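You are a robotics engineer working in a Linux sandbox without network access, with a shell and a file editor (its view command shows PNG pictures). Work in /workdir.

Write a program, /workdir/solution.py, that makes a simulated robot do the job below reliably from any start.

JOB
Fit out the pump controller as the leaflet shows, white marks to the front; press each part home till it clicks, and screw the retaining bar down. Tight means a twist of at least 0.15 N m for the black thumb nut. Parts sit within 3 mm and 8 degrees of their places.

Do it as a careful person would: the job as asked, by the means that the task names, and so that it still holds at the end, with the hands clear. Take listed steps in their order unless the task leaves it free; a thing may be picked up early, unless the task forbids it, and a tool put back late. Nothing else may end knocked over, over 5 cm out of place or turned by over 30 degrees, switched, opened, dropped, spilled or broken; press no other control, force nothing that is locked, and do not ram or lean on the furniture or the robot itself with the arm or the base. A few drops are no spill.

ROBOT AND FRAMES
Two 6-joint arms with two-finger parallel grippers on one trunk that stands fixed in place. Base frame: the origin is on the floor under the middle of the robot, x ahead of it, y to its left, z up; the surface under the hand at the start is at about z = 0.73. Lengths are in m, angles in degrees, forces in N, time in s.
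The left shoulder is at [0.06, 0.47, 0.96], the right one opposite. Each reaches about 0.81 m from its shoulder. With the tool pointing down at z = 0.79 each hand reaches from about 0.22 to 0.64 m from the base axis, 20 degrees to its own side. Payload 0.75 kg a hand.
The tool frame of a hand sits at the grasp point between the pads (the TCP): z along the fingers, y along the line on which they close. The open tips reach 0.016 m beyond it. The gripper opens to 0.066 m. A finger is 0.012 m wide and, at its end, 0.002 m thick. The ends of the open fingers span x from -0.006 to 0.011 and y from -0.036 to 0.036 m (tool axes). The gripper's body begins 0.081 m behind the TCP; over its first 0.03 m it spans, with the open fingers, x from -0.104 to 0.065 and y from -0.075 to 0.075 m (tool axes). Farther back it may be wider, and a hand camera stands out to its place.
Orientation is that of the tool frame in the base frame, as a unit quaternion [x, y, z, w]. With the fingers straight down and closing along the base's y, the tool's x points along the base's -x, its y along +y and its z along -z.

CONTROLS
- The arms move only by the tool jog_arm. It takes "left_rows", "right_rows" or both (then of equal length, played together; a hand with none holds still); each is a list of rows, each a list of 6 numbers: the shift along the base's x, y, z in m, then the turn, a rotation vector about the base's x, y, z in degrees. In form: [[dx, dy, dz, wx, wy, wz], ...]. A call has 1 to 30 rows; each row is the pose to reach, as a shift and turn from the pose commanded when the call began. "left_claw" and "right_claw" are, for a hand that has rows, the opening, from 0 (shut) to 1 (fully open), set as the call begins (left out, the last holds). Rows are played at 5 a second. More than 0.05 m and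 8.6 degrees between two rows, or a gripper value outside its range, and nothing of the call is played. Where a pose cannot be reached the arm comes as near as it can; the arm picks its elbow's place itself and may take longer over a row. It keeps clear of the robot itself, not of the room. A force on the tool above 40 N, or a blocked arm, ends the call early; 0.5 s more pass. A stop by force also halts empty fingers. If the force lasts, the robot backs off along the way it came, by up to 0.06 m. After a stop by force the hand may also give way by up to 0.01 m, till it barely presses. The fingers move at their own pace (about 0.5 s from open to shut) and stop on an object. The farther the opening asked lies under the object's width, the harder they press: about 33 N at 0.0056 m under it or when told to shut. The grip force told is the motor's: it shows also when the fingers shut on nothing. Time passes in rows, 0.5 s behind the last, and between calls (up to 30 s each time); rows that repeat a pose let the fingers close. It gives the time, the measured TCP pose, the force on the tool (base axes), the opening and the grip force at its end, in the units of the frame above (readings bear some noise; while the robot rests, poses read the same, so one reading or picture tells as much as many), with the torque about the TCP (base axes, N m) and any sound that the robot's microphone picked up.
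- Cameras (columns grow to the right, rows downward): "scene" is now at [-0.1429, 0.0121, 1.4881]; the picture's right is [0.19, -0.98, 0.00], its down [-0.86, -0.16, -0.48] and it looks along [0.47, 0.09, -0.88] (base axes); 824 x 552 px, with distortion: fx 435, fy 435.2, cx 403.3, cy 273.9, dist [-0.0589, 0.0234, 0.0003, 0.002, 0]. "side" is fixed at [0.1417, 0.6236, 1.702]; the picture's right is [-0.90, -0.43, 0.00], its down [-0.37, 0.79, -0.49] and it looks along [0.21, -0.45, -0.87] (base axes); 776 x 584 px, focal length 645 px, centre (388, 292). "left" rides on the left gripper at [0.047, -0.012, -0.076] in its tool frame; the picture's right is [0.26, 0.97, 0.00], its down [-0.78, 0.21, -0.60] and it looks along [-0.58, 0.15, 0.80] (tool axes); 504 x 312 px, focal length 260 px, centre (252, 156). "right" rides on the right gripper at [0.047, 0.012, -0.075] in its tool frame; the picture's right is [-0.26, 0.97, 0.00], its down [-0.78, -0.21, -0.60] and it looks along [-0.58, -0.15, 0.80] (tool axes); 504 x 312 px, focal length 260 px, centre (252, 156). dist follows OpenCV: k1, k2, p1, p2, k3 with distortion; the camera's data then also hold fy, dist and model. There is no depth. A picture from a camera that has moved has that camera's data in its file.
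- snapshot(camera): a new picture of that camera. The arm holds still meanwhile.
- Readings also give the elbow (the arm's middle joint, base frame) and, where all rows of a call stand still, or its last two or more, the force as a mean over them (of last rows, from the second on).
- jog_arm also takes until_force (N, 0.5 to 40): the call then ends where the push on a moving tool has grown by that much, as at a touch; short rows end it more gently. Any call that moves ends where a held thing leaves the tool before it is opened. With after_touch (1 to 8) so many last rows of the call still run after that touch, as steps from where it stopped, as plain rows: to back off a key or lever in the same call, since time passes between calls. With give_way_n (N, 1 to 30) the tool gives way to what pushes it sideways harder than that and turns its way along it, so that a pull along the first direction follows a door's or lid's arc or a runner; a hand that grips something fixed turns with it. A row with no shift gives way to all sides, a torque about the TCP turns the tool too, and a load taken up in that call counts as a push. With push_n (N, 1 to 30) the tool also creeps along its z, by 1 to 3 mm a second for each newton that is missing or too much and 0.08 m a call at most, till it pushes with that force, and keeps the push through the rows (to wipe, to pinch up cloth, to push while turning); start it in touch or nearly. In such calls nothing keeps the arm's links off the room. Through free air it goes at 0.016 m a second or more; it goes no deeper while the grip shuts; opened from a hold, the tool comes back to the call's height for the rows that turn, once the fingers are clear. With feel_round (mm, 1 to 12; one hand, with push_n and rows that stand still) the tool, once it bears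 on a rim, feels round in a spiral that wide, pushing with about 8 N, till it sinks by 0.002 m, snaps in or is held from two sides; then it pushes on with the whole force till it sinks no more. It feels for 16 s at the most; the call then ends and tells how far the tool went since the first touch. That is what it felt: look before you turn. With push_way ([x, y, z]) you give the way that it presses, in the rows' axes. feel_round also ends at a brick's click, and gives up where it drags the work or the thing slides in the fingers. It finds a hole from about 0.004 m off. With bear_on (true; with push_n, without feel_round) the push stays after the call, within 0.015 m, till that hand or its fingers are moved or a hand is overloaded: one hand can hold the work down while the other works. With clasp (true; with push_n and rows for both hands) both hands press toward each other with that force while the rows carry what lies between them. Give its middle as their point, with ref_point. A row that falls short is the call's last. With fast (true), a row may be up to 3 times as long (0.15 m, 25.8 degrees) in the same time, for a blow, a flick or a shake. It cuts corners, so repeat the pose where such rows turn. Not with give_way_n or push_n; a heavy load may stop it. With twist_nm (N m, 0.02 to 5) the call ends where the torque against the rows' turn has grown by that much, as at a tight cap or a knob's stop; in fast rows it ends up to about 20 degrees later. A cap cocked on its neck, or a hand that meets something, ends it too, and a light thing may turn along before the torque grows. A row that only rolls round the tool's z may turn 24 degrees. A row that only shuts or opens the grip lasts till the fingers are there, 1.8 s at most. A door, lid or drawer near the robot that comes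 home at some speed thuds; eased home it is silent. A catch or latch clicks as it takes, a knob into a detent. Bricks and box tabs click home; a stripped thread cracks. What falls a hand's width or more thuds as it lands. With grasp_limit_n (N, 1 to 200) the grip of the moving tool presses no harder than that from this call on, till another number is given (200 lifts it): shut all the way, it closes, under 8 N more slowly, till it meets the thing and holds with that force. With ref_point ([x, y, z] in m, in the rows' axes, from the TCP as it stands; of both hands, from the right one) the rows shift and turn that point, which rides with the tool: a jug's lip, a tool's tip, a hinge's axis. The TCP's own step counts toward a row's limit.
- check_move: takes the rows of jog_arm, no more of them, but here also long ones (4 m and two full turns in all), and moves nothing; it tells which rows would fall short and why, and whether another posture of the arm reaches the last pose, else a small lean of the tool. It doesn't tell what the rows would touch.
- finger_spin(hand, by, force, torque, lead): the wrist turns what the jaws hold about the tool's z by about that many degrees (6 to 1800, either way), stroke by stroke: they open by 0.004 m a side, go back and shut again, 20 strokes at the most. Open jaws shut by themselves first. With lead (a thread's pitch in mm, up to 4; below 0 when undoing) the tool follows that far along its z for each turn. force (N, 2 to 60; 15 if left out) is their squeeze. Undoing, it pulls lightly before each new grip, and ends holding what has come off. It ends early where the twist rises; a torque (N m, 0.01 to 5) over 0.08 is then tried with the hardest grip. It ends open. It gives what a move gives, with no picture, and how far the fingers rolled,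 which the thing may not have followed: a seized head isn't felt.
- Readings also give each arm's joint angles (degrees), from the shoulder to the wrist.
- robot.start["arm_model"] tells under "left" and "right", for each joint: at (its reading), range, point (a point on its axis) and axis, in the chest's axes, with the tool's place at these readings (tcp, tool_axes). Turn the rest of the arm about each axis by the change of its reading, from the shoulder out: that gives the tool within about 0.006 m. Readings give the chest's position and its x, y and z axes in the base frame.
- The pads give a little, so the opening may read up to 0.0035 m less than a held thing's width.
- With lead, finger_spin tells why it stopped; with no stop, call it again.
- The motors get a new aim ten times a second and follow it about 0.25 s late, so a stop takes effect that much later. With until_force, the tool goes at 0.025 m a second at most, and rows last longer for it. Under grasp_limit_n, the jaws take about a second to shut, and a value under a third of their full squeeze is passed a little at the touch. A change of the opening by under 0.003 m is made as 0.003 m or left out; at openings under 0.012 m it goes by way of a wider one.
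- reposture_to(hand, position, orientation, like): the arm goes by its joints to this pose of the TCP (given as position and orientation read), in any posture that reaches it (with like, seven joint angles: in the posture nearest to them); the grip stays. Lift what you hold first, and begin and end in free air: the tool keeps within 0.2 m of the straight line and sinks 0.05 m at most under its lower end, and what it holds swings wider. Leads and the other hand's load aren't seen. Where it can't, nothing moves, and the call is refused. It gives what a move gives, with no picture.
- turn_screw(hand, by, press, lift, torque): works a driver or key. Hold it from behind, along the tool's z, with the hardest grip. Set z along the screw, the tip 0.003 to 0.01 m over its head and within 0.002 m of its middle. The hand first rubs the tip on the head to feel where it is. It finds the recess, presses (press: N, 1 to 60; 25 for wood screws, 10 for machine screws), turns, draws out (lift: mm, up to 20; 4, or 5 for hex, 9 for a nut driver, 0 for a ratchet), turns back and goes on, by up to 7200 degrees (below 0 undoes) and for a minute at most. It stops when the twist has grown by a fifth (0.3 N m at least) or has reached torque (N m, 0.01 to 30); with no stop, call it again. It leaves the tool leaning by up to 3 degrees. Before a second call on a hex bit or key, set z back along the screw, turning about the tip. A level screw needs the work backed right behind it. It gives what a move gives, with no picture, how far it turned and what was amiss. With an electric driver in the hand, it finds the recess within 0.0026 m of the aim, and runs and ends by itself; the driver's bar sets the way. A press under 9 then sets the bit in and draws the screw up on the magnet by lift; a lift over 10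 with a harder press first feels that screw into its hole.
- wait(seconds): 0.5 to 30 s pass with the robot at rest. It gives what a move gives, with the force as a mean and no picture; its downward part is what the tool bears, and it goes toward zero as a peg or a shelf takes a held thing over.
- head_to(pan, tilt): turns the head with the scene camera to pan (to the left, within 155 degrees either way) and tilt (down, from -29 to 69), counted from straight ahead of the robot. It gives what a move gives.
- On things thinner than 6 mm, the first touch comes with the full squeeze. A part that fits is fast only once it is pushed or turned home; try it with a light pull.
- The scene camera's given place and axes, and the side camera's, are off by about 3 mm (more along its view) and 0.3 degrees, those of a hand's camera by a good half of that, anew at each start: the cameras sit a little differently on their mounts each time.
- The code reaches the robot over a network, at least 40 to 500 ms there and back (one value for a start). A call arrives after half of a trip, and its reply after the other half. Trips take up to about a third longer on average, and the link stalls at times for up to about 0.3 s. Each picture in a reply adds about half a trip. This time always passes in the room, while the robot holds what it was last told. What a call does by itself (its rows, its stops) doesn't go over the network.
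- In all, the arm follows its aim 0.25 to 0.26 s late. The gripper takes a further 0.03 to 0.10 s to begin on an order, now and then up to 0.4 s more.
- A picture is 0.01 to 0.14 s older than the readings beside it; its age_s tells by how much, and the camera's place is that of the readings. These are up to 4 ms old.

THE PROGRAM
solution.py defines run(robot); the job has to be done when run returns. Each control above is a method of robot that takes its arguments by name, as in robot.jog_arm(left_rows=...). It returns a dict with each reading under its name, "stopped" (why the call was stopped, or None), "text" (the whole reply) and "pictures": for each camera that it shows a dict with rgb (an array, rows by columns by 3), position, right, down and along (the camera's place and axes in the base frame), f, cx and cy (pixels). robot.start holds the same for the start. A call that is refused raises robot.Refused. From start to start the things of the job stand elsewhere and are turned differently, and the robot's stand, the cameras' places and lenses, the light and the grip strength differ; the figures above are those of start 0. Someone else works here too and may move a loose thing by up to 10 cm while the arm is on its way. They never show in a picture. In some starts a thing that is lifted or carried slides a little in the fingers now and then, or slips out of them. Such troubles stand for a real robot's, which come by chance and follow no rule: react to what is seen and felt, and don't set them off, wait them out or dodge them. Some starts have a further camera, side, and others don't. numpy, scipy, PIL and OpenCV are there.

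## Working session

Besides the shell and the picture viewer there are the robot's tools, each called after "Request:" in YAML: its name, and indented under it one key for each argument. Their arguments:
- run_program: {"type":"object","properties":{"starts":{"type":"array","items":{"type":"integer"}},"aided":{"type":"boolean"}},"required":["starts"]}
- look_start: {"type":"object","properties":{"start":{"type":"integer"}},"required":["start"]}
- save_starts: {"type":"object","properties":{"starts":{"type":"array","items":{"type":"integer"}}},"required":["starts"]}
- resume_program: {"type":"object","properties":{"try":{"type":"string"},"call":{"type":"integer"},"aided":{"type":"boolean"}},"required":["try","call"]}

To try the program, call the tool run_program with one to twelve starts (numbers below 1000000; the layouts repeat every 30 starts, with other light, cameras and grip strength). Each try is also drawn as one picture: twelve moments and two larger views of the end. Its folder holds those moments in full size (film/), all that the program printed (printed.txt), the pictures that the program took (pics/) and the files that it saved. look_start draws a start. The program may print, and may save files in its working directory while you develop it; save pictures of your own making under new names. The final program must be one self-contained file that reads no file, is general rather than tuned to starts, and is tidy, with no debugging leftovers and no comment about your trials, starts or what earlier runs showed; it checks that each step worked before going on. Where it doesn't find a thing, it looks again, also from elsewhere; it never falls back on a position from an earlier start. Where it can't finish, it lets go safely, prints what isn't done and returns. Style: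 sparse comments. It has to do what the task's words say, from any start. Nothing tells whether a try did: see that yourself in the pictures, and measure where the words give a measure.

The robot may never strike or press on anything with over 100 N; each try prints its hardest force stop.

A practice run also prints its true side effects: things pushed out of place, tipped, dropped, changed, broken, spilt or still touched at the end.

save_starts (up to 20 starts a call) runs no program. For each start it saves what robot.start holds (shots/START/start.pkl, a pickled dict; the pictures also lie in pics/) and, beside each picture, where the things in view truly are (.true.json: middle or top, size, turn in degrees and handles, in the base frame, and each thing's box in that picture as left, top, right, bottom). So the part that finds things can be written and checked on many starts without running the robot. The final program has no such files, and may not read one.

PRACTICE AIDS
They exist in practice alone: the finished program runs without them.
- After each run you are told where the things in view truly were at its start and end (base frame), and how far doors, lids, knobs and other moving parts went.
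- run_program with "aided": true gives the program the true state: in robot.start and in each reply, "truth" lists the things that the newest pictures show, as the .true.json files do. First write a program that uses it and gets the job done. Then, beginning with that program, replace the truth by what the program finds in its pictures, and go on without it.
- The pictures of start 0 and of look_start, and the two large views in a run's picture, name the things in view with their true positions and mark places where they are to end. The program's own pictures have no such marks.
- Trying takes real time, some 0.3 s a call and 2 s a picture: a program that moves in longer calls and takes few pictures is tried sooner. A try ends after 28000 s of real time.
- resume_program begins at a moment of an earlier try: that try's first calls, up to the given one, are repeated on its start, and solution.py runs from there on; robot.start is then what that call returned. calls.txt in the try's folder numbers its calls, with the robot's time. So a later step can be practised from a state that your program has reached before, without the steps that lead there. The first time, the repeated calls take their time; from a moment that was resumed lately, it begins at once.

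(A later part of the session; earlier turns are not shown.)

```bash
cd /workdir && ls && wc -l src/*.py && cat src/ORDER && cat src/kin.py src/solids.py
```

```text
ba.py
build.py
crop.py
crops.py
devlib.py
explore_lib.py
mont.py
old
ortho.py
pics
runs
shots
solution.py
src
start0
t.py
table.txt
tabulate.py
v
views.py
x
  270 src/arm.py
   62 src/base.py
   68 src/find.py
  136 src/kin.py
   63 src/parts.py
   44 src/place.py
  288 src/solids.py
  931 total
kin solids place arm parts find base
import functools

import numpy as np
import cv2
from scipy.spatial import ConvexHull
from scipy.spatial.transform import Rotation

X, Y, Z = np.eye(3)
HANDS = ('left', 'right')
MM, DEG = .001, np.pi / 180
rng = np.random.default_rng(1)


class Trouble(Exception):
    """A step did not work."""


# Poses are 4 x 4 matrices, twists a shift and a rotation vector; most helpers also take stacks of them.

def norm(v):
    return np.linalg.norm(v, axis=-1)


def unit(v):
    return np.asarray(v, float) / norm(v)[..., None]


def skew(v):
    return np.cross(np.eye(3), np.asarray(v, float)[..., None, :])


def pose(p=(0, 0, 0), R=np.eye(3)):
    p, R = np.asarray(p, float), np.asarray(R, float)
    T = np.zeros(np.broadcast_shapes(p.shape[:-1], R.shape[:-2]) + (4, 4))
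    T[..., :3, :3], T[..., :3, 3], T[..., 3, 3] = R, p, 1
    return T


def screw(twist):
    twist = np.asarray(twist, float)
    W, a = skew(twist[..., 3:]), norm(twist[..., 3:])[..., None, None] + 1e-5
    b, c = (1 - np.cos(a)) / a ** 2, (a - np.sin(a)) / a ** 3
    return pose(((np.eye(3) + b * W + c * W @ W) @ twist[..., :3, None])[..., 0], np.eye(3) + np.sin(a) / a * W + b * W @ W)


def unscrew(T):
    w = Rotation.from_matrix(T[:3, :3]).as_rotvec()
    return np.r_[np.linalg.solve(screw(np.c_[np.eye(3), [w] * 3])[:, :3, 3].T, T[:3, 3]), w]


def rot(axis, deg):
    W, a = skew(unit(axis)), np.radians(deg)[..., None, None]
    return np.eye(3) + np.sin(a) * W + (1 - np.cos(a)) * W @ W


def inv(M):
    return np.linalg.inv(M)


def apply(T, points):
    points = np.asarray(points, float)
    return points @ np.swapaxes(T[..., :3, :3], -1, -2) + (T[..., None, :3, 3] if points.ndim > 1 else T[..., :3, 3])


def shifted(T, d):
    return pose(T[..., :3, 3] + d, T[..., :3, :3])


def adjoint(T):
    R = T[:3, :3]
    return np.block([[R, skew(T[:3, 3]) @ R], [np.zeros((3, 3)), R]])


def carried(T, spread):
    """A covariance of twists in T's own axes, in the axes that T is given in."""
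    return adjoint(T) @ spread @ adjoint(T).T


def doubt(shift, turn):
    """The covariance of a twist from its deviations in mm and degrees."""
    return np.diag(np.r_[np.ones(3) * shift * MM, np.ones(3) * turn * DEG] ** 2)


def turn_between(A, B):
    return Rotation.from_matrix(B[..., :3, :3] @ np.swapaxes(A[..., :3, :3], -1, -2)).as_rotvec()


def gap_between(A, B):
    """Distance in mm and angle in degrees."""
    return norm(B[..., :3, 3] - A[..., :3, 3]) / MM, norm(turn_between(A, B)) / DEG


def between(A, B, share):
    turned = screw(np.multiply.outer(share, np.r_[0, 0, 0, turn_between(A, B)]))[..., :3, :3] @ A[:3, :3]
    return pose(A[:3, 3] + np.multiply.outer(share, B[:3, 3] - A[:3, 3]), turned)


def grid(*axes):
    return [a.ravel() for a in np.meshgrid(*axes, indexing='ij')]


DOWN = np.diag([-1., 1, -1])
SHOULDER = {'left': np.array([.06, .47, .96]), 'right': np.array([.06, -.47, .96])}
SIGN = {'left': np.array([-1, 1, 1, -1, 1, -1]), 'right': np.ones(6)}
UPPER, FORE, HAND, CRANK = .3059, .3, .2, 11.31
LOWEST, HIGHEST = np.array([[-150, -98, 26, -168, 10, -168], [150, 66, 172, 168, 120, 168]]) * DEG
FLANGE = np.array([[0., 0, 1], [0, 1, 0], [-1, 0, 0]])


def chain(hand, q):
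    """Joint points, joint axes and tool pose in the base frame."""
    d = np.moveaxis(q, -1, 0) / DEG
    R1 = rot(Z, d[0])
    elbow = SHOULDER[hand] + R1 @ rot(Y, d[1] + CRANK) @ Z * UPPER
    R3 = R1 @ rot(Y, d[1] + d[2] - 90)
    wrist = elbow + R3 @ X * FORE
    R5 = R3 @ rot(X, d[3]) @ rot(Y, d[4])
    points = np.stack(np.broadcast_arrays(SHOULDER[hand], SHOULDER[hand], elbow, wrist, wrist, wrist), -2)
    axes = np.stack([R1 @ Z, R1 @ Y, R1 @ Y, R3 @ X, R5 @ Y, R5 @ X], -2)
    return points, axes, pose(wrist + R5 @ X * HAND, R5 @ rot(X, d[5]) @ FLANGE)


def solve(hand, T):
    """Joint angles for a tool pose in the base frame; out of reach, the elbow is stretched."""
    w = T[..., :3, 3] - HAND * T[..., :3, 2] - SHOULDER[hand]
    yaw = np.arctan2(w[..., 1], w[..., 0])
    bend = np.arccos(np.clip((norm(w) ** 2 - UPPER ** 2 - FORE ** 2) / (2 * UPPER * FORE), -1, 1))
    lean = np.arctan2(norm(w[..., :2]), w[..., 2]) - np.arctan2(FORE * np.sin(bend), UPPER + FORE * np.cos(bend))
    M = np.swapaxes(rot(Z, yaw / DEG) @ rot(Y, (lean + bend) / DEG - 90), -1, -2) @ T[..., :3, :3] @ FLANGE.T
    return np.stack([yaw, lean - CRANK * DEG, bend + CRANK * DEG, np.arctan2(M[..., 1, 0], -M[..., 2, 0]),
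                     np.arccos(np.clip(M[..., 0, 0], -1, 1)), np.arctan2(M[..., 0, 1], M[..., 0, 2])], -1)


def jacobian(hand, q):
    points, axes, T = chain(hand, q)
    return np.vstack([np.cross(axes, T[:3, 3] - points).T, axes.T])


class Solid:
    """The convex hull of some corners (mm); weight tells how much its edges count in a fit."""

    def __init__(self, corners, colour, weight=1.):
        self.corners, self.colour, self.weight = np.asarray(corners, float), np.array(colour, float), weight
        hull = ConvexHull(self.corners)
        faces = hull.equations * [1, 1, 1, -1]
        kind = (faces[:, :3] @ faces[:, :3].T > .9999).argmax(1)
        self.planes = faces[np.unique(kind)]
        self.edges = [np.delete(s, k) for i, s in enumerate(hull.simplices) for k, j in enumerate(hull.neighbors[i])
                      if j > i and kind[i] != kind[j]]


def prism(outline, z0, z1, colour, weight=1.):
    return Solid([(x, y, z) for z in (z0, z1) for x, y in outline], colour, weight)


def oblong(x0, x1, y0, y1):
    return [(x0, y0), (x1, y0), (x1, y1), (x0, y1)]


def box(x0, x1, y0, y1, z0, z1, colour, weight=1.):
    return prism(oblong(x0, x1, y0, y1), z0, z1, colour, weight)


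def disc(x, y, r, n):
    a = np.arange(n) * 2 * np.pi / n
    return np.c_[x + r * np.cos(a), y + r * np.sin(a)]


def ring(outer, inner, z0, z1, colour, weight=1.):
    return [prism([outer[i - 1], outer[i], inner[i], inner[i - 1]], z0, z1, colour, weight) for i in range(len(outer))]


class Model:
    """Solids given in mm, kept in m, with points along their edges."""

    def __init__(self, solids, spacing=1.5):
        self.solids = solids
        most = max(len(s.planes) for s in solids)
        self.planes = np.array([np.vstack([s.planes] + [s.planes[:1]] * (most - len(s.planes))) for s in solids]) * [1, 1, 1, .001]
        self.low = np.array([s.corners.min(0) for s in solids]) / 1000
        self.high = np.array([s.corners.max(0) for s in solids]) / 1000
        self.colours = np.array([s.colour for s in solids])
        self.corners = np.vstack([s.corners for s in solids]) / 1000
        first = np.cumsum([0] + [len(s.corners) for s in solids])
        rows = []
        for k, s in enumerate(solids):
            for a, b in s.edges if s.weight else ():
                n = int(np.linalg.norm(s.corners[a] - s.corners[b]) / spacing)
                rows += [(a + first[k], b + first[k], (i + .5) / n, s.weight, k) for i in range(n)]
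        rows = np.array(rows).reshape(-1, 5)
        self.ends, self.along, self.weights, self.owner = rows[:, :2].astype(int), rows[:, 2], rows[:, 3], rows[:, 4].astype(int)
        a, b = self.corners[self.ends[:, 0]], self.corners[self.ends[:, 1]]
        self.points, self.tangents = a + (b - a) * self.along[:, None], unit(b - a)

    def cast(self, origin, rays):
        """Distance, solid and face normal of the first thing each ray meets."""
        depth, which, normal = np.full(len(rays), np.inf), np.full(len(rays), -1), np.zeros((len(rays), 3))
        step = 1 / np.where(np.abs(rays) < 1e-9, 1e-9, rays).astype('f4')
        near, far = np.float32(0), np.float32(np.inf)
        for k in range(3):
            a = np.outer(step[:, k], (self.low[:, k] - origin[k]).astype('f4'))
            b = np.outer(step[:, k], (self.high[:, k] - origin[k]).astype('f4'))
            near, far = np.maximum(near, np.minimum(a, b)), np.minimum(far, np.maximum(a, b))
        i, j = np.nonzero(near <= far)
        rate = np.einsum('nfk,nk->nf', self.planes[j, :, :3], rays[i])
        rate[np.abs(rate) < 1e-12] = 1e-12
        t = (self.planes[..., 3] - self.planes[..., :3] @ origin)[j] / rate
        enter = np.where(rate < 0, t, -np.inf)
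        face, t0 = enter.argmax(1), enter.max(1)
        hit = np.flatnonzero((t0 < np.where(rate > 0, t, np.inf).min(1)) & (t0 > 0))
        hit = hit[np.argsort(-t0[hit])]
        depth[i[hit]], which[i[hit]], normal[i[hit]] = t0[hit], j[hit], self.planes[j[hit], face[hit], :3]
        return depth, which, normal

    def distance(self, points, within):
        """A lower bound of each point's distance to the model, below zero inside it."""
        p = points.reshape(-1, 3)
        d = np.full(len(p), within)
        x, y, z = np.ascontiguousarray(p.T)
        for k in np.flatnonzero(np.all((self.low < p.max(0) + within) & (self.high > p.min(0) - within), 1)):
            low, high = self.low[k] - within, self.high[k] + within
            i = np.flatnonzero((z < high[2]) & (y > low[1]) & (y < high[1]) & (x > low[0]) & (x < high[0]))
            d[i] = np.minimum(d[i], (self.planes[k, :, :3] @ p[i].T - self.planes[k, :, 3:]).max(0))
        return d.reshape(points.shape[:-1])

    def skin(self, spacing):
        """Points about this far apart (mm) on the model's surface."""
        points = [self.corners]
        for s in self.solids:
            for a, b, c in s.corners[ConvexHull(s.corners).simplices]:
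                n = int(max(norm(a - b), norm(b - c), norm(c - a)) / spacing * 2) + 1
                u, v = grid(np.arange(n + 1), np.arange(n + 1))
                points.append((a + np.outer(u, b - a) / n + np.outer(v, c - a) / n)[u + v <= n] * MM)
        points = np.vstack(points)
        points = points[self.distance(points, MM) > -.1 * MM]
        outermost = points[np.argsort(-norm(points - points.mean(0)))]
        return outermost[np.unique(np.floor(outermost / (spacing * MM)), axis=0, return_index=True)[1]]


class Picture:
    def __init__(self, data):
        self.rgb = np.asarray(data['rgb'])[..., :3]
        self.told = pose(data['position'], Rotation.from_matrix(np.array([data['right'], data['down'], data['along']]).T).as_matrix())
        self.f = np.array([data['f'], data.get('fy', data['f'])])
        self.centre = np.array([data['cx'], data['cy']]) - .5
        self.dist = np.asarray(data.get('dist', np.zeros(5)), float)
        self.size = np.array(self.rgb.shape[1::-1])
        self.tone = cv2.GaussianBlur(np.sqrt(self.rgb.astype('f4') + 6) * 16, (0, 0), .6)
        self.hidden = np.zeros(self.rgb.shape[:2], bool)
        self.blurs = {}

    def blurred(self, width):
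        if width not in self.blurs:
            self.blurs[width] = cv2.GaussianBlur(self.tone, (0, 0), width)
        return self.blurs[width]

    def cover(self, model, T, margin):
        """The pixels that a model takes up, widened by a margin."""
        mask = np.zeros(self.rgb.shape[:2], 'u1')
        for s in model.solids:
            px = np.clip(self.pixels(apply(T, s.corners * MM)), -2e4, 2e4)
            cv2.fillConvexPoly(mask, cv2.convexHull(np.rint(px * 16).astype('i4')), 1, shift=4)
        return cv2.dilate(mask, cv2.getStructuringElement(cv2.MORPH_ELLIPSE, (2 * margin + 1,) * 2)) > 0

    def warp(self, u):
        k1, k2, p1, p2, k3 = self.dist
        x, y = u[..., 0], u[..., 1]
        r = np.minimum(x * x + y * y, 2.5)
        g = 1 + r * (k1 + r * (k2 + r * k3))
        return np.stack([x * g + 2 * p1 * x * y + p2 * (r + 2 * x * x), y * g + p1 * (r + 2 * y * y) + 2 * p2 * x * y], -1)

    def pixels(self, q):
        """Pixels of points given in the camera's own axes."""
        u = q[..., :2] / np.maximum(q[..., 2:], 1e-4)
        return (self.warp(u) if self.dist.any() else u) * self.f + self.centre

    def rays(self, px):
        goal = u = (np.asarray(px, float) - self.centre) / self.f
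        for _ in range(8 * int(self.dist.any())):
            u = u + goal - self.warp(u)
        return unit(np.concatenate([u, np.ones_like(u[..., :1])], -1))

    def shows(self, px, margin=2):
        inside = np.all((px > margin) & (px < self.size - 1 - margin), -1)
        at = np.clip(np.rint(px), 0, self.size - 1).astype(int)
        return inside & ~self.hidden[at[..., 1], at[..., 0]]

    def sample(self, px, image=None):
        image = self.tone if image is None else image
        flat = np.asarray(px, 'f4').reshape(-1, 2)
        rows = np.vstack([flat, np.zeros((-len(flat) % 256 or 256, 2), 'f4')]).reshape(-1, 256, 2)
        got = cv2.remap(image, rows, None, cv2.INTER_LINEAR, borderMode=cv2.BORDER_REPLICATE)
        return got.reshape(-1, *image.shape[2:])[:len(flat)].reshape(np.shape(px)[:-1] + image.shape[2:])


def trace(things, rays):
    """Casts camera rays at (model, pose in the camera) pairs: depth, colour, normal, thing."""
    depth, colour = np.full(len(rays), np.inf), np.full((len(rays), 3), np.nan)
    normal, thing = np.zeros((len(rays), 3)), np.full(len(rays), -1)
    for k, (model, T) in enumerate(things):
        d, which, n = model.cast(inv(T)[:3, 3], rays @ T[:3, :3])
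        m = d < depth
        depth[m], colour[m], normal[m], thing[m] = d[m], model.colours[which[m]], n[m] @ T[:3, :3].T, k
    return depth, colour, normal, thing


class Outline:
    """The visible edge points of the first of some things, with the colour step across each."""

    def __init__(self, pic, things, most=900):
        model, T = things[0]
        q = apply(T, model.points)
        px = pic.pixels(q)
        way = pic.pixels(q + model.tangents @ T[:3, :3].T * .001) - px
        length = norm(way)
        i = np.flatnonzero((q[:, 2] > .02) & pic.shows(px, 3) & (length > 1e-3))
        share = np.cumsum(length[i] * np.sqrt(model.weights[i]))
        if len(i) > 3 * most:
            i = i[np.unique(np.searchsorted(share, np.linspace(0, share[-1], 3 * most)))]
        across = way[i, ::-1] * [1, -1] / length[i, None]
        d, c, n, _ = (v.reshape(2, len(i), *v.shape[1:]) for v in trace(things, pic.rays(np.vstack([px[i] - .25 * across, px[i] + .25 * across]))))
        far = norm(q[i])
        slack = .0006 + far * .004
        seen = (d.min(0) > far - slack) & (d.min(0) < far + 2 * slack)
        step = np.sqrt(c[1] + 6) * 16 - np.sqrt(c[0] + 6) * 16
        same = norm(step) < 1
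        seen &= ~(same & (np.sum(n[0] * n[1], 1) > .8))
        self.index, self.px, self.across = i[seen], px[i][seen], across[seen]
        self.step, self.crease = np.nan_to_num(step[seen]), same[seen]
        self.points = model.points[self.index]
        self.weights = model.weights[self.index] * np.where(self.crease, .4, 1.)

    def response(self, slope):
        """How well colour slopes (points, ..., 3) suit the expected steps, from 0 to 1."""
        size = norm(self.step)
        shape = (-1,) + (1,) * (slope.ndim - 2)
        trust = np.clip((size - 25) / 50, 0, .9).reshape(shape)
        signed = np.einsum('n...c,nc->n...', slope, self.step / np.maximum(size, 1)[:, None])
        return trust * np.maximum(signed, 0) + (1 - trust) * norm(slope)

    def peaks(self, pic, span):
        """Offsets across each edge point at which the picture has an edge, and their strengths."""
        s = np.arange(-span - 1.5, span + 1.6, .5)
        at = self.px[:, None] + s[:, None] * self.across[:, None]
        v = pic.sample(at)
        r = self.response(v[:, 3:] - v[:, :-3]) * pic.shows(at[:, 3:], 0) * pic.shows(at[:, :-3], 0)
        a, b, c = r[:, :-2], r[:, 1:-1], r[:, 2:]
        top = (b > a) & (b >= c) & (b > 5)
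        offset = (s[3:] + s[:-3])[1:-1] / 2 + .25 * (a - c) / np.minimum(a - 2 * b + c, -1e-6) * top
        return offset, top * b ** 2 / (b ** 2 + 18 ** 2)


def pull(offset, strength, shift, width):
    """The offset that each edge point is drawn to, and how firmly."""
    w = strength ** 2 * np.exp(-.5 * ((offset - shift[:, None]) / width) ** 2)
    total = w.sum(1)
    return (w * offset).sum(1) / (total + 1e-9), total / (total + .15)


def edge_rates(pic, T, outline):
    """Change of each edge point's offset with a twist of the thing."""
    moved = pic.pixels(apply(T @ screw(np.eye(6) * 1e-5), outline.points)) - pic.pixels(apply(T, outline.points))
    return np.einsum('knc,nc->nk', moved, outline.across) / 1e-5


def search(pic, things, spread, keep=1):
    """Poses of the first thing, within a covariance, at which its edges roughly suit the picture."""
    T = things[0][1]
    edges = Outline(pic, things, most=110)
    if len(edges.px) < 12:
        return [T]
    root = np.linalg.cholesky(spread)
    J = edge_rates(pic, T, edges) @ root
    sizes, ways = np.linalg.eigh(J.T @ J / len(J))
    sizes = np.sqrt(np.maximum(sizes, 1e-6))
    best, reach = np.zeros((1, 6)), np.full(6, 1.2)
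    for blur in (4, 2.4, 1.4)[int(np.sum(sizes.max() < np.array([8, 3]))):]:
        count = int(np.clip(np.prod(1 + 2 * reach * sizes / blur) * 4, 200, 14000 if len(best) == 1 else 3000))
        u = np.repeat(best, count // len(best), 0)
        u = np.vstack([best, u + rng.normal(size=u.shape) * reach * np.clip(sizes / blur * 2, .3, 1)])
        score = []
        for some in np.array_split(u, len(u) // 1000 + 1):
            px = pic.pixels(apply(T @ screw(some @ (root @ ways).T), edges.points)).transpose(1, 0, 2)
            step = edges.across[:, None] * blur
            r = edges.response(pic.sample(px + step, pic.blurred(blur)) - pic.sample(px - step, pic.blurred(blur)))
            score.append(edges.weights @ np.where(pic.shows(px), r / (r + 25), .15) / edges.weights.sum())
        score, chosen = np.concatenate(score) - .002 * norm(u) ** 2, []
        for _ in range(keep if blur < 2 else 3 * keep):
            chosen.append(u[score.argmax()])
            score[norm((u - chosen[-1]) * sizes) < 1.5 * blur] -= 1
        best, reach = np.array(chosen), np.minimum(reach, blur / sizes * .7)
    return list(T @ screw(best @ (root @ ways).T))


class Fit:
    """A thing's pose in a camera, drawn to the picture's edges from `start` and held by a guess and its covariance."""

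    def __init__(self, pic, things, spread, start=None, spans=(4, 2.5, 2), edges_of=Outline):
        model, guess = things[0]
        self.pose, self.score, self.length, self.knowledge = guess if start is None else start, 0, 0, np.zeros((6, 6))
        for span in spans:
            edges = edges_of(pic, [(model, self.pose)] + things[1:])
            if len(edges.px) < 12:
                self.score = 0
                break
            offset, strength = edges.peaks(pic, span)
            J, away, d = edge_rates(pic, self.pose, edges), unscrew(inv(guess) @ self.pose), np.zeros(6)
            self.length = len(np.unique(np.rint(edges.px / 4), axis=0)) * 3
            weights = edges.weights * min(self.length / 5, 150) / len(J)
            for width in np.geomspace(span / 1.5, max(.7, span / 4), 5):
                drawn, firm = pull(offset, strength, J @ d, width)
                self.knowledge, push = J.T @ (J * (firm * weights)[:, None]), J.T @ (firm * weights * drawn)
                d = np.linalg.solve(self.knowledge + inv(spread), push - np.linalg.solve(spread, away))
            self.pose = self.pose @ screw(d)
            self.score = pull(offset, strength, J @ d, .7)[1] @ weights / weights.sum()
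        away = unscrew(inv(guess) @ self.pose)
        self.surprise = away @ np.linalg.solve(spread, away)
        self.noise = inv(self.knowledge + inv(doubt(100, 30)))
        self.measured = self.pose @ screw(self.noise @ np.linalg.solve(spread, away))


def best_fit(pic, things, spread, keep=2):
    fits = [Fit(pic, things, spread, start) for start in search(pic, things, spread, keep) + [None]]
    return max(fits, key=lambda f: f.score - .002 * f.surprise)
```

```bash
cd /workdir && cat src/place.py src/arm.py
```

```text
BLUE, GREEN, METAL, BLACK, WOOD, WHITE = (105, 145, 180), (60, 115, 70), (200, 205, 205), (45, 43, 45), (215, 170, 120), (235, 235, 235)
TABLE = (195, 200, 190)
CARDS = {'red': (190, 40, 45), 'yellow': (215, 180, 40), 'blue': (45, 80, 190), 'black': (50, 50, 53), 'orange': (215, 100, 40)}
PLUGS = {'green': (85, 185, 110), 'grey': (160, 160, 168)}
SLOT_Y = dict(zip(CARDS, (128, 96, 64, 32, 0)))
RACK_Y = (220, 265, 310, 355, 400)
POSTS = [(38, 156), (38, -28)]
PCB, RIM, POST_TOP, STUD_TOP = 24.2, 34, 114.4, 135


def keyed(x, y, half, front, back):
    return [(x - half, y - front), (x + half, y - back), (x + half, y + back), (x - half, y + front)]


def socket(x, y, half, front, back, colour):
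    outer = oblong(x - half - 3.7, x + half + 3.7, y - back - 3.7, y + back + 3.7)
    return ring(outer, keyed(x, y, half, front, back), PCB, RIM, colour) + [prism(outer, PCB, PCB + 1.5, colour, weight=0)]


def fixed_solids():
    """The kit board and the frame, from the frame's middle on the board's top; x is away from the front."""
    S = [box(-195, 135, -440, 440, -2, 0, BLUE, weight=.5), box(-195, 135, -440, 440, -10, -2, (90, 80, 70), weight=0),
         box(-230, 520, -640, 640, -40, -10, TABLE, weight=0),
         box(-79.8, 79.8, -169.6, 169.6, 6, 21.8, METAL), box(-74.8, 74.8, -164.6, 164.6, 21.8, PCB, GREEN)]
    for name, y in SLOT_Y.items():
        S += [box(-40.6, 24.7, y - 4.9, y + 4.9, PCB, RIM, BLACK), box(-36.5, 20.5, y - 1.9, y + 1.9, 33, 34.1, (220, 170, 70), weight=.5),
              box(-72.4, -59.7, y - 8.5, y + 8.5, 24, PCB + .15, CARDS[name])]
        for a, b in (1, 1), (1, -1), (-1, 1), (-1, -1):
            flare = [(x * a, y + v * b, z) for x in (45.5, 51.5) for v, z in ((1.2, 86), (6.1, 86), (4, 94.3), (6.1, 94.3))]
            S += [box(45.5 * a, 51 * a, y + 1.2 * b, y + 6.1 * b, 34, 86, (190, 190, 175), weight=.3), Solid(flare, (220, 220, 205), weight=.4)]
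    S += [box(50.8 * a, 54.7 * a, -31.6, 159.9, PCB, 87.7, (120, 145, 140)) for a in (-1, 1)]
    for x, y in POSTS:
        S += [prism(disc(x, y, 5.75, 6), PCB, POST_TOP, (150, 120, 20)), prism(disc(x, y, 2.5, 6), POST_TOP, STUD_TOP, METAL, weight=.5)]
    S += socket(-55, -75, 4.35, 9.3, 12.4, PLUGS['green']) + socket(-55, -135, 4.35, 9.3, 12.4, PLUGS['grey'])
    S += socket(0, -142, 6.35, 7.3, 10.3, BLACK) + socket(52.2, -142, 6.35, 7.3, 10.3, BLACK) + socket(28.1, -80, 20.4, 9.3, 12.3, BLACK)
    S += [box(-29.6, 80, y + 1.7 * b, y + 8.7 * b, 0, 19.9, BLACK) for y in RACK_Y for b in (-1, 1)]
    S += [box(-129.8, -80.2, y - 3.9, y + 3.9, 0, 11.8, WOOD) for y in (250, 370)]
    S += [box(-22.9, -7.1, y - 3.6, y + 3.6, 0, 8.6, WOOD) for y in (-218.8, -251.6, -289.3, -322)]
    S += [box(50.4, 70.2, y - 3.6, y + 3.6, 0, 8.6, WOOD) for y in (-220.8, -249.6)]
    S += [box(x - 3.6, x + 3.6, -315, -295.4, 0, 8.6, WOOD) for x in (46.1, 74.8)]
    S += [box(27, 74.4, y - 3.6, y + 3.6, 0, 8.6, WOOD) for y in (-369.6, -401.8)]
    return S


def finger_model(gap):
    blade = [(x, y, 15.15) for x in (-1.07, 8.74) for y in (-.19, 1.54)] + [(25, 4.1, -42), (20.7, 25, -42), (-25.9, 6.54, -55), (-25.9, 20, -55)]
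    root = [(x, y, z) for x, z in disc(24.6, -46.8, 5, 8) for y in (6.1, 25.3)] + [(x, y, -78) for x in (17.5, -10) for y in (4.5, 22.5)]
    return Model([Solid([(x, side * (gap / MM / 2 + y), z) for x, y, z in corners], BLACK, weight)
                  for side in (-1, 1) for corners, weight in ((blade, 1), (root, 0))])


class FingerOutline(Outline):
    """The fingers are darker than whatever lies behind them."""

    def __init__(self, pic, things):
        super().__init__(pic, things)
        self.step[:] = np.where(np.isfinite(trace(things, pic.rays(self.px + self.across))[0]), -80, 80)[:, None]
        self.weights = self.weights * ~self.crease


OPEN = .066
FINGER = Model(finger_model(0).solids[2:]).skin(7)
FINGER = np.vstack([FINGER[FINGER[:, 2] < .008], np.c_[tuple(grid([-2, 2, 6, 10], [0, 2.5], [9, 13, 16]))] * MM])
PALM = Model([box(-22, 22, -75, 75, -105, -81, BLACK), box(-104, -22, -23, 23, -132, -94, BLACK), box(22, 65, -22, 22, -100, -72, BLACK)]).skin(16)


def hand_points(gap):
    finger = FINGER + Y * gap / 2
    return np.vstack([finger, finger * [1, -1, 1], PALM])


class Room:
    """Things to keep clear of, as (model, pose) pairs."""

    def __init__(self, things):
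        self.things = things

    def clearance(self, points, within=.02):
        """The least distance of each set of points from the things."""
        least = np.full(points.shape[:-2], within)
        low, high = points.reshape(-1, 3).min(0) - within, points.reshape(-1, 3).max(0) + within
        for model, T in self.things:
            corners = apply(T, model.corners)
            if np.all(corners.min(0) < high) and np.all(corners.max(0) > low):
                least = np.minimum(least, model.distance(apply(inv(T), points), within).min(-1))
        return least


class Sense:
    """Learns where an arm truly is, on the board, from pictures taken with its camera."""
    OFFSET = (np.array([2, 2, 2, 3.5, 3, 3.5]) * DEG) ** 2
    LOCAL = (np.array([.1, .15, .15, .25, .25, .25]) * DEG) ** 2
    PLAY = (np.array([.03, .04, .04, .08, .08, .08]) * DEG) ** 2
    STAND, MOUNT = doubt(4, [.1, .1, .3]), doubt(.4, .2)

    def __init__(self, hand, base, mount):
        self.hand, self.told_base, self.told_mount = hand, base, mount
        self.base, self.mount = base, mount
        self.seen, self.pulls, self.stand_error, self.mount_error = [], np.zeros((0, 6)), np.zeros(6), np.zeros(6)

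    def likeness(self, q):
        """The covariance of each joint's error at q with that at the postures seen."""
        known = np.reshape([s[0] for s in self.seen], (-1, 6))
        apart = norm((q[..., None, :] - known) / (np.array([25, 20, 25, 40, 30, 70]) * DEG))[..., None]
        return self.OFFSET + self.LOCAL * (1 + 1.7 * apart) * np.exp(-1.7 * apart)

    def error(self, q):
        return (self.likeness(q) * self.pulls).sum(-2) if len(self.pulls) else np.zeros(q.shape)

    def tool(self, q):
        return self.base @ chain(self.hand, q + self.error(q))[2]

    def joints(self, T):
        true = solve(self.hand, inv(self.base) @ T)
        return true - self.error(true - self.pulls.sum(0) * self.OFFSET)

    def rates(self, q):
        points, axes, T = chain(self.hand, q + self.error(q))
        return adjoint(self.base) @ np.vstack([np.cross(points, axes).T, axes.T]), adjoint(self.base @ T @ self.mount)

    def kinship(self, S, A, likeness):
        return (np.einsum('aj,nj,nbj->anb', S, likeness, self.S) + np.einsum('aj,nbj->anb', A @ self.MOUNT, self.A) + self.STAND[:, None]).reshape(6, -1)

    def spread(self, q):
        """The covariance of the camera's pose, as a twist in the board's axes."""
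        S, A = self.rates(q)
        spread = S * (self.OFFSET + self.LOCAL + self.PLAY) @ S.T + A @ self.MOUNT @ A.T + self.STAND
        if self.seen:
            k = self.kinship(S, A, self.likeness(q))
            spread = spread - k @ np.linalg.solve(self.gram, k.T)
        return (spread + spread.T) / 2

    def learn(self, q, camera, noise):
        self.pulls = np.vstack([self.pulls, np.zeros(6)])
        self.seen.append((q, camera, noise))
        if len(self.seen) > 70:
            oldest = int(np.argmin([min(norm(a[0] - b[0]) for b in self.seen[i + 1:]) for i, a in enumerate(self.seen[:-1])]))
            self.pulls[-1] = self.pulls[oldest]
            self.pulls = np.delete(self.pulls, oldest, 0)
            del self.seen[oldest]
        for _ in range(3 if len(self.seen) < 5 else 1):
            self.S, self.A = map(np.array, zip(*(self.rates(s[0]) for s in self.seen)))
            self.gram, misses = np.vstack([self.kinship(S, A, self.likeness(s[0])) for S, A, s in zip(self.S, self.A, self.seen)]), []
            for i, ((at, place, noise), S, A) in enumerate(zip(self.seen, self.S, self.A)):
                self.gram[6 * i:6 * i + 6, 6 * i:6 * i + 6] += noise + S * self.PLAY @ S.T
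                misses.append(unscrew(place @ inv(self.tool(at) @ self.mount)) + S @ self.error(at) + A @ self.mount_error + self.stand_error)
            pulls = np.linalg.solve(self.gram, np.ravel(misses)).reshape(-1, 6)
            self.pulls = np.einsum('naj,na->nj', self.S, pulls)
            self.stand_error, self.mount_error = self.STAND @ pulls.sum(0), self.MOUNT @ np.einsum('naj,na->j', self.A, pulls)
            self.base, self.mount = screw(self.stand_error) @ self.told_base, self.told_mount @ screw(self.mount_error)


class Arm:
    """Moves one arm to true poses on the board, making up for the sag and the friction of its joints."""
    SAG, FRICTION, DRAG = np.array([[0, 2.29, 1.73, 7.9, 4.8, 0], [.07, .04, .39, .1, .15, .13], [0, 1.55, 0, 2.8, 0, 0]]) * DEG
    LAG_DOUBT = np.array([[.03, .12, .15, .08, .1, .05], [.04, .12, .1, .05, .06, .05]]).T[..., None] ** 2 * np.eye(2)

    def __init__(self, robot, hand):
        self.robot, self.hand = robot, hand
        self.read(robot.start)
        self.lag, self.lag_spread = np.zeros((6, 2)), self.LAG_DOUBT.copy()
        self.aim = self.aim_for(self.q, 0)
        self.load = np.zeros((0, 3))
        pic = Picture(robot.start['pictures'][hand])
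        self.told_mount = inv(chain(hand, self.q)[2]) @ pic.told
        fit = Fit(pic, [(finger_model(self.gap), inv(self.told_mount))], doubt(1.5, .1), spans=(12, 8, 5, 3, 2), edges_of=FingerOutline)
        self.sense = Sense(hand, pose(), inv(fit.pose))

    def read(self, reply):
        self.reply, told = reply, {key[len(self.hand) + 1:]: value for key, value in reply.items() if key.startswith(self.hand)}
        self.gap, self.grip, self.force, self.torque = told['finger_gap'], told['grip_force'], np.array(told['force']), np.array(told['ft_torque'])
        q = np.delete(told['joint angles'], 2) * DEG * SIGN[self.hand]
        T, read = chain(self.hand, q)[2], pose(told['position'], Rotation.from_quat(told['orientation']).as_matrix())
        weights = 1 / np.r_[[.1 * MM] * 3, [.07 * DEG] * 3, [.04 * DEG] * 6]
        miss = np.r_[(read - T)[:3, 3], turn_between(T, read), np.zeros(6)]
        self.q = q + np.linalg.lstsq(np.vstack([jacobian(self.hand, q), np.eye(6)]) * weights[:, None], miss * weights, rcond=None)[0]

    @property
    def tool(self):
        return self.sense.tool(self.q)

    def slack(self, T):
        """How far (degrees) the joints stay inside their ranges at these poses."""
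        true = solve(self.hand, inv(self.sense.base) @ T)
        q = true - self.sense.pulls.sum(0) * self.sense.OFFSET
        return np.minimum(np.minimum(q - LOWEST, HIGHEST - q).min(-1), true[..., 2] - LOWEST[2]) / DEG

    def clearance(self, T, room, gap=None, load=(), within=.02):
        """The least distance of hand, forearm and load from the room at these tool poses."""
        points = np.vstack([hand_points(self.gap if gap is None else gap), np.reshape(load, (-1, 3))])
        joints = apply(self.sense.base, chain(self.hand, solve(self.hand, inv(self.sense.base) @ T))[0])
        forearm = joints[..., 3:4, :] + np.linspace(0, 1, 7)[:, None] * (joints[..., 2:3, :] - joints[..., 3:4, :])
        links = np.concatenate([apply(T, np.outer([-.13, -.165], Z)), forearm], -2)
        return np.minimum(room.clearance(apply(T, points), within), room.clearance(links, within + .042) - .042)

    def play(self, aims, **options):
        """Sends joint aims as rows; tells why the arm stopped, if it did."""
        for first in range(0, len(aims), 30):
            some = np.array(aims[first:first + 30])
            A, T = chain(self.hand, self.aim)[2], chain(self.hand, some)[2]
            rows = np.c_[(T - A)[:, :3, 3], turn_between(A, T) / DEG].round(6).tolist()
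            self.read(self.robot.jog_arm(**{self.hand + '_rows': rows}, **options))
            self.aim = some[-1]
            if self.reply['stopped']:
                self.aim = self.q.copy()
                return self.reply['stopped']

    def spaced(self, way, step, turn):
        """Postures along a way of postures, no farther apart than step (mm) and turn (degrees)."""
        share = np.linspace(0, len(way) - 1, 30 * len(way))
        fine = np.stack([np.interp(share, np.arange(len(way)), joint) for joint in np.transpose(way)], -1)
        T = chain(self.hand, fine)[2]
        shift, angle = gap_between(T[:-1], T[1:])
        length = np.r_[0, np.cumsum(np.maximum(np.maximum(shift / step, angle / turn), np.abs(np.diff(fine, axis=0)).max(1) / DEG / turn / 1.3))]
        return np.stack([np.interp(np.linspace(0, length[-1], int(length[-1]) + 2), length, joint) for joint in fine.T], -1)

    def aim_for(self, q, sides):
        """The aim that brings each joint to q when it comes there upward (1) or downward (-1)."""
        points, axes, T = chain(self.hand, q)
        lever = np.cross(axes, .3 * T[:3, 3] + .7 * points[3] - points)[:, 2]
        return q + self.SAG * lever + self.lag[:, 0] + sides * (self.FRICTION + self.DRAG * np.abs(lever) + self.lag[:, 1])

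    def learn_lag(self, sides, gone, noise):
        self.lag_spread += (self.LAG_DOUBT - self.lag_spread) * min(.03 + gone, .6)
        miss = self.aim - self.aim_for(self.q, sides)
        if np.abs(miss).max() < .8 * DEG:
            h = np.c_[np.ones(6), sides] * np.abs(sides)[:, None]
            gain = np.einsum('jab,jb->ja', self.lag_spread, h)
            gain /= (gain * h).sum(1, keepdims=True) + noise ** 2
            limit = 3 * DEG * np.sqrt(self.LAG_DOUBT.sum(-1))
            self.lag = np.clip(self.lag + gain * miss[:, None], -limit, limit)
            self.lag_spread -= np.einsum('ja,jb,jbc->jac', gain, h, self.lag_spread)

    def follow(self, way, step=35, turn=7, rest=1, **options):
        """Goes along a way of postures."""
        way = self.spaced([self.q] + list(way), step, turn)
        aims, gone = [], np.zeros(6)
        for change, q in zip(np.diff(way, axis=0), way[1:]):
            gone = np.where(change * gone > 0, gone, 0) + change
            aims.append(self.aim_for(q, np.sign(gone) * (np.abs(gone) > .04 * DEG)))
        stopped = self.play(list(self.spaced([self.aim, aims[0]], 45, 8)[1:]) + aims[1:] + aims[-1:] * rest, **options)
        if not stopped:
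            self.learn_lag(np.sign(gone) * (np.abs(gone) > .3 * DEG), norm(way[-1] - way[0]), .2)
        return stopped

    def reposture(self, aim):
        """Goes to a joint aim in free air, more exactly than by rows."""
        T = chain(self.hand, aim)[2]
        self.read(self.robot.reposture_to(hand=self.hand, position=T[:3, 3].tolist(), orientation=Rotation.from_matrix(T[:3, :3]).as_quat().tolist(),
                                          like=np.insert(aim * SIGN[self.hand] / DEG, 2, 0).tolist()))
        self.aim = aim

    def settle(self, T, within=1., tries=4, weights=(1, 1, 1)):
        """Corrects the pose in free air until it is off by less than `within` mm."""
        for left in range(tries, -1, -1):
            off = norm((self.tool - T)[:3, 3] * weights) / MM
            if not left or (off < within and gap_between(self.tool, T)[1] < .25 + .3 * within):
                return off
            goal = self.sense.joints(T)
            sides = np.sign(goal - self.q) * (np.abs(goal - self.q) > .025 * DEG)
            try:
                self.reposture(self.aim_for(goal, sides))
                self.learn_lag(sides, 0, .06)
            except self.robot.Refused as why:
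                print('refused', why)
                self.follow([goal], step=8, turn=3)

    def glide(self, T, step=8, turn=4, **options):
        """Moves the tool in a straight line."""
        shift, angle = gap_between(self.tool, T)
        return self.follow(self.sense.joints(between(self.tool, T, np.linspace(0, 1, int(shift / 10 + angle / 5) + 2)[1:])), step, turn, **options)

    def route(self, T, room):
        """A way of postures to T that keeps clear of the room."""
        ends = np.array([self.q, self.sense.joints(T)])
        poses = self.sense.tool(ends)
        room_at_ends = self.clearance(poses, room, load=self.load)

        def passable(way):
            at = self.sense.tool(self.spaced(way, 12, 4))
            gone = np.array([gap_between(at, end)[0] for end in poses]) * MM
            needed = np.minimum((room_at_ends[:, None] - 1.5 * MM + .15 * gone).min(0), .014)
            return np.all(self.clearance(at, room, load=self.load) >= needed) and self.slack(at).min() > min(self.slack(poses).min(), 0) - 3

        def raised(q, height):
            T = shifted(self.sense.tool(q), Z * height)
            return self.sense.joints(T) if self.slack(T) > 0 else q - np.array([0, 2.5, -1, 0, 1.5, 0]) * height

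        ways = [[ends[0], raised(ends[0], a), raised(ends[1], b), ends[1]] for a, b in sorted(zip(*grid(*[[0, .03, .07, .12, .18]] * 2)), key=sum)]
        for _ in range(150):
            lifted = [raised(q, height) for q, height in zip(ends, rng.uniform(0, .1, 2))]
            via = np.clip(raised(ends.mean(0), .1) + rng.normal(size=6) * np.array([15, 15, 15, 20, 20, 30]) * DEG, LOWEST, HIGHEST)
            ways.append([ends[0], lifted[0], via, lifted[1], ends[1]])
        for way in ways:
            if passable(way):
                return way[1:]
        raise Trouble('no free way for the %s arm' % self.hand)

    def travel(self, T, room, **options):
        if self.follow(self.route(T, room), **options):
            raise Trouble('the %s arm was stopped on its way' % self.hand)

    def claw(self, gap, **options):
        self.play([self.aim], **{self.hand + '_claw': float(np.clip(gap / OPEN, 0, 1))}, **options)

    def snap(self):
        """A picture with the camera's pose on the board, as far as it is known; the fingers are masked."""
        pic = Picture(self.robot.snapshot(camera=self.hand)['pictures'][self.hand])
        self.q = solve(self.hand, pic.told @ inv(self.told_mount))
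        pic.hidden = pic.cover(finger_model(self.gap), inv(self.sense.mount), 4)
        pic.place, pic.spread = self.tool @ self.sense.mount, self.sense.spread(self.q)
        return pic
```

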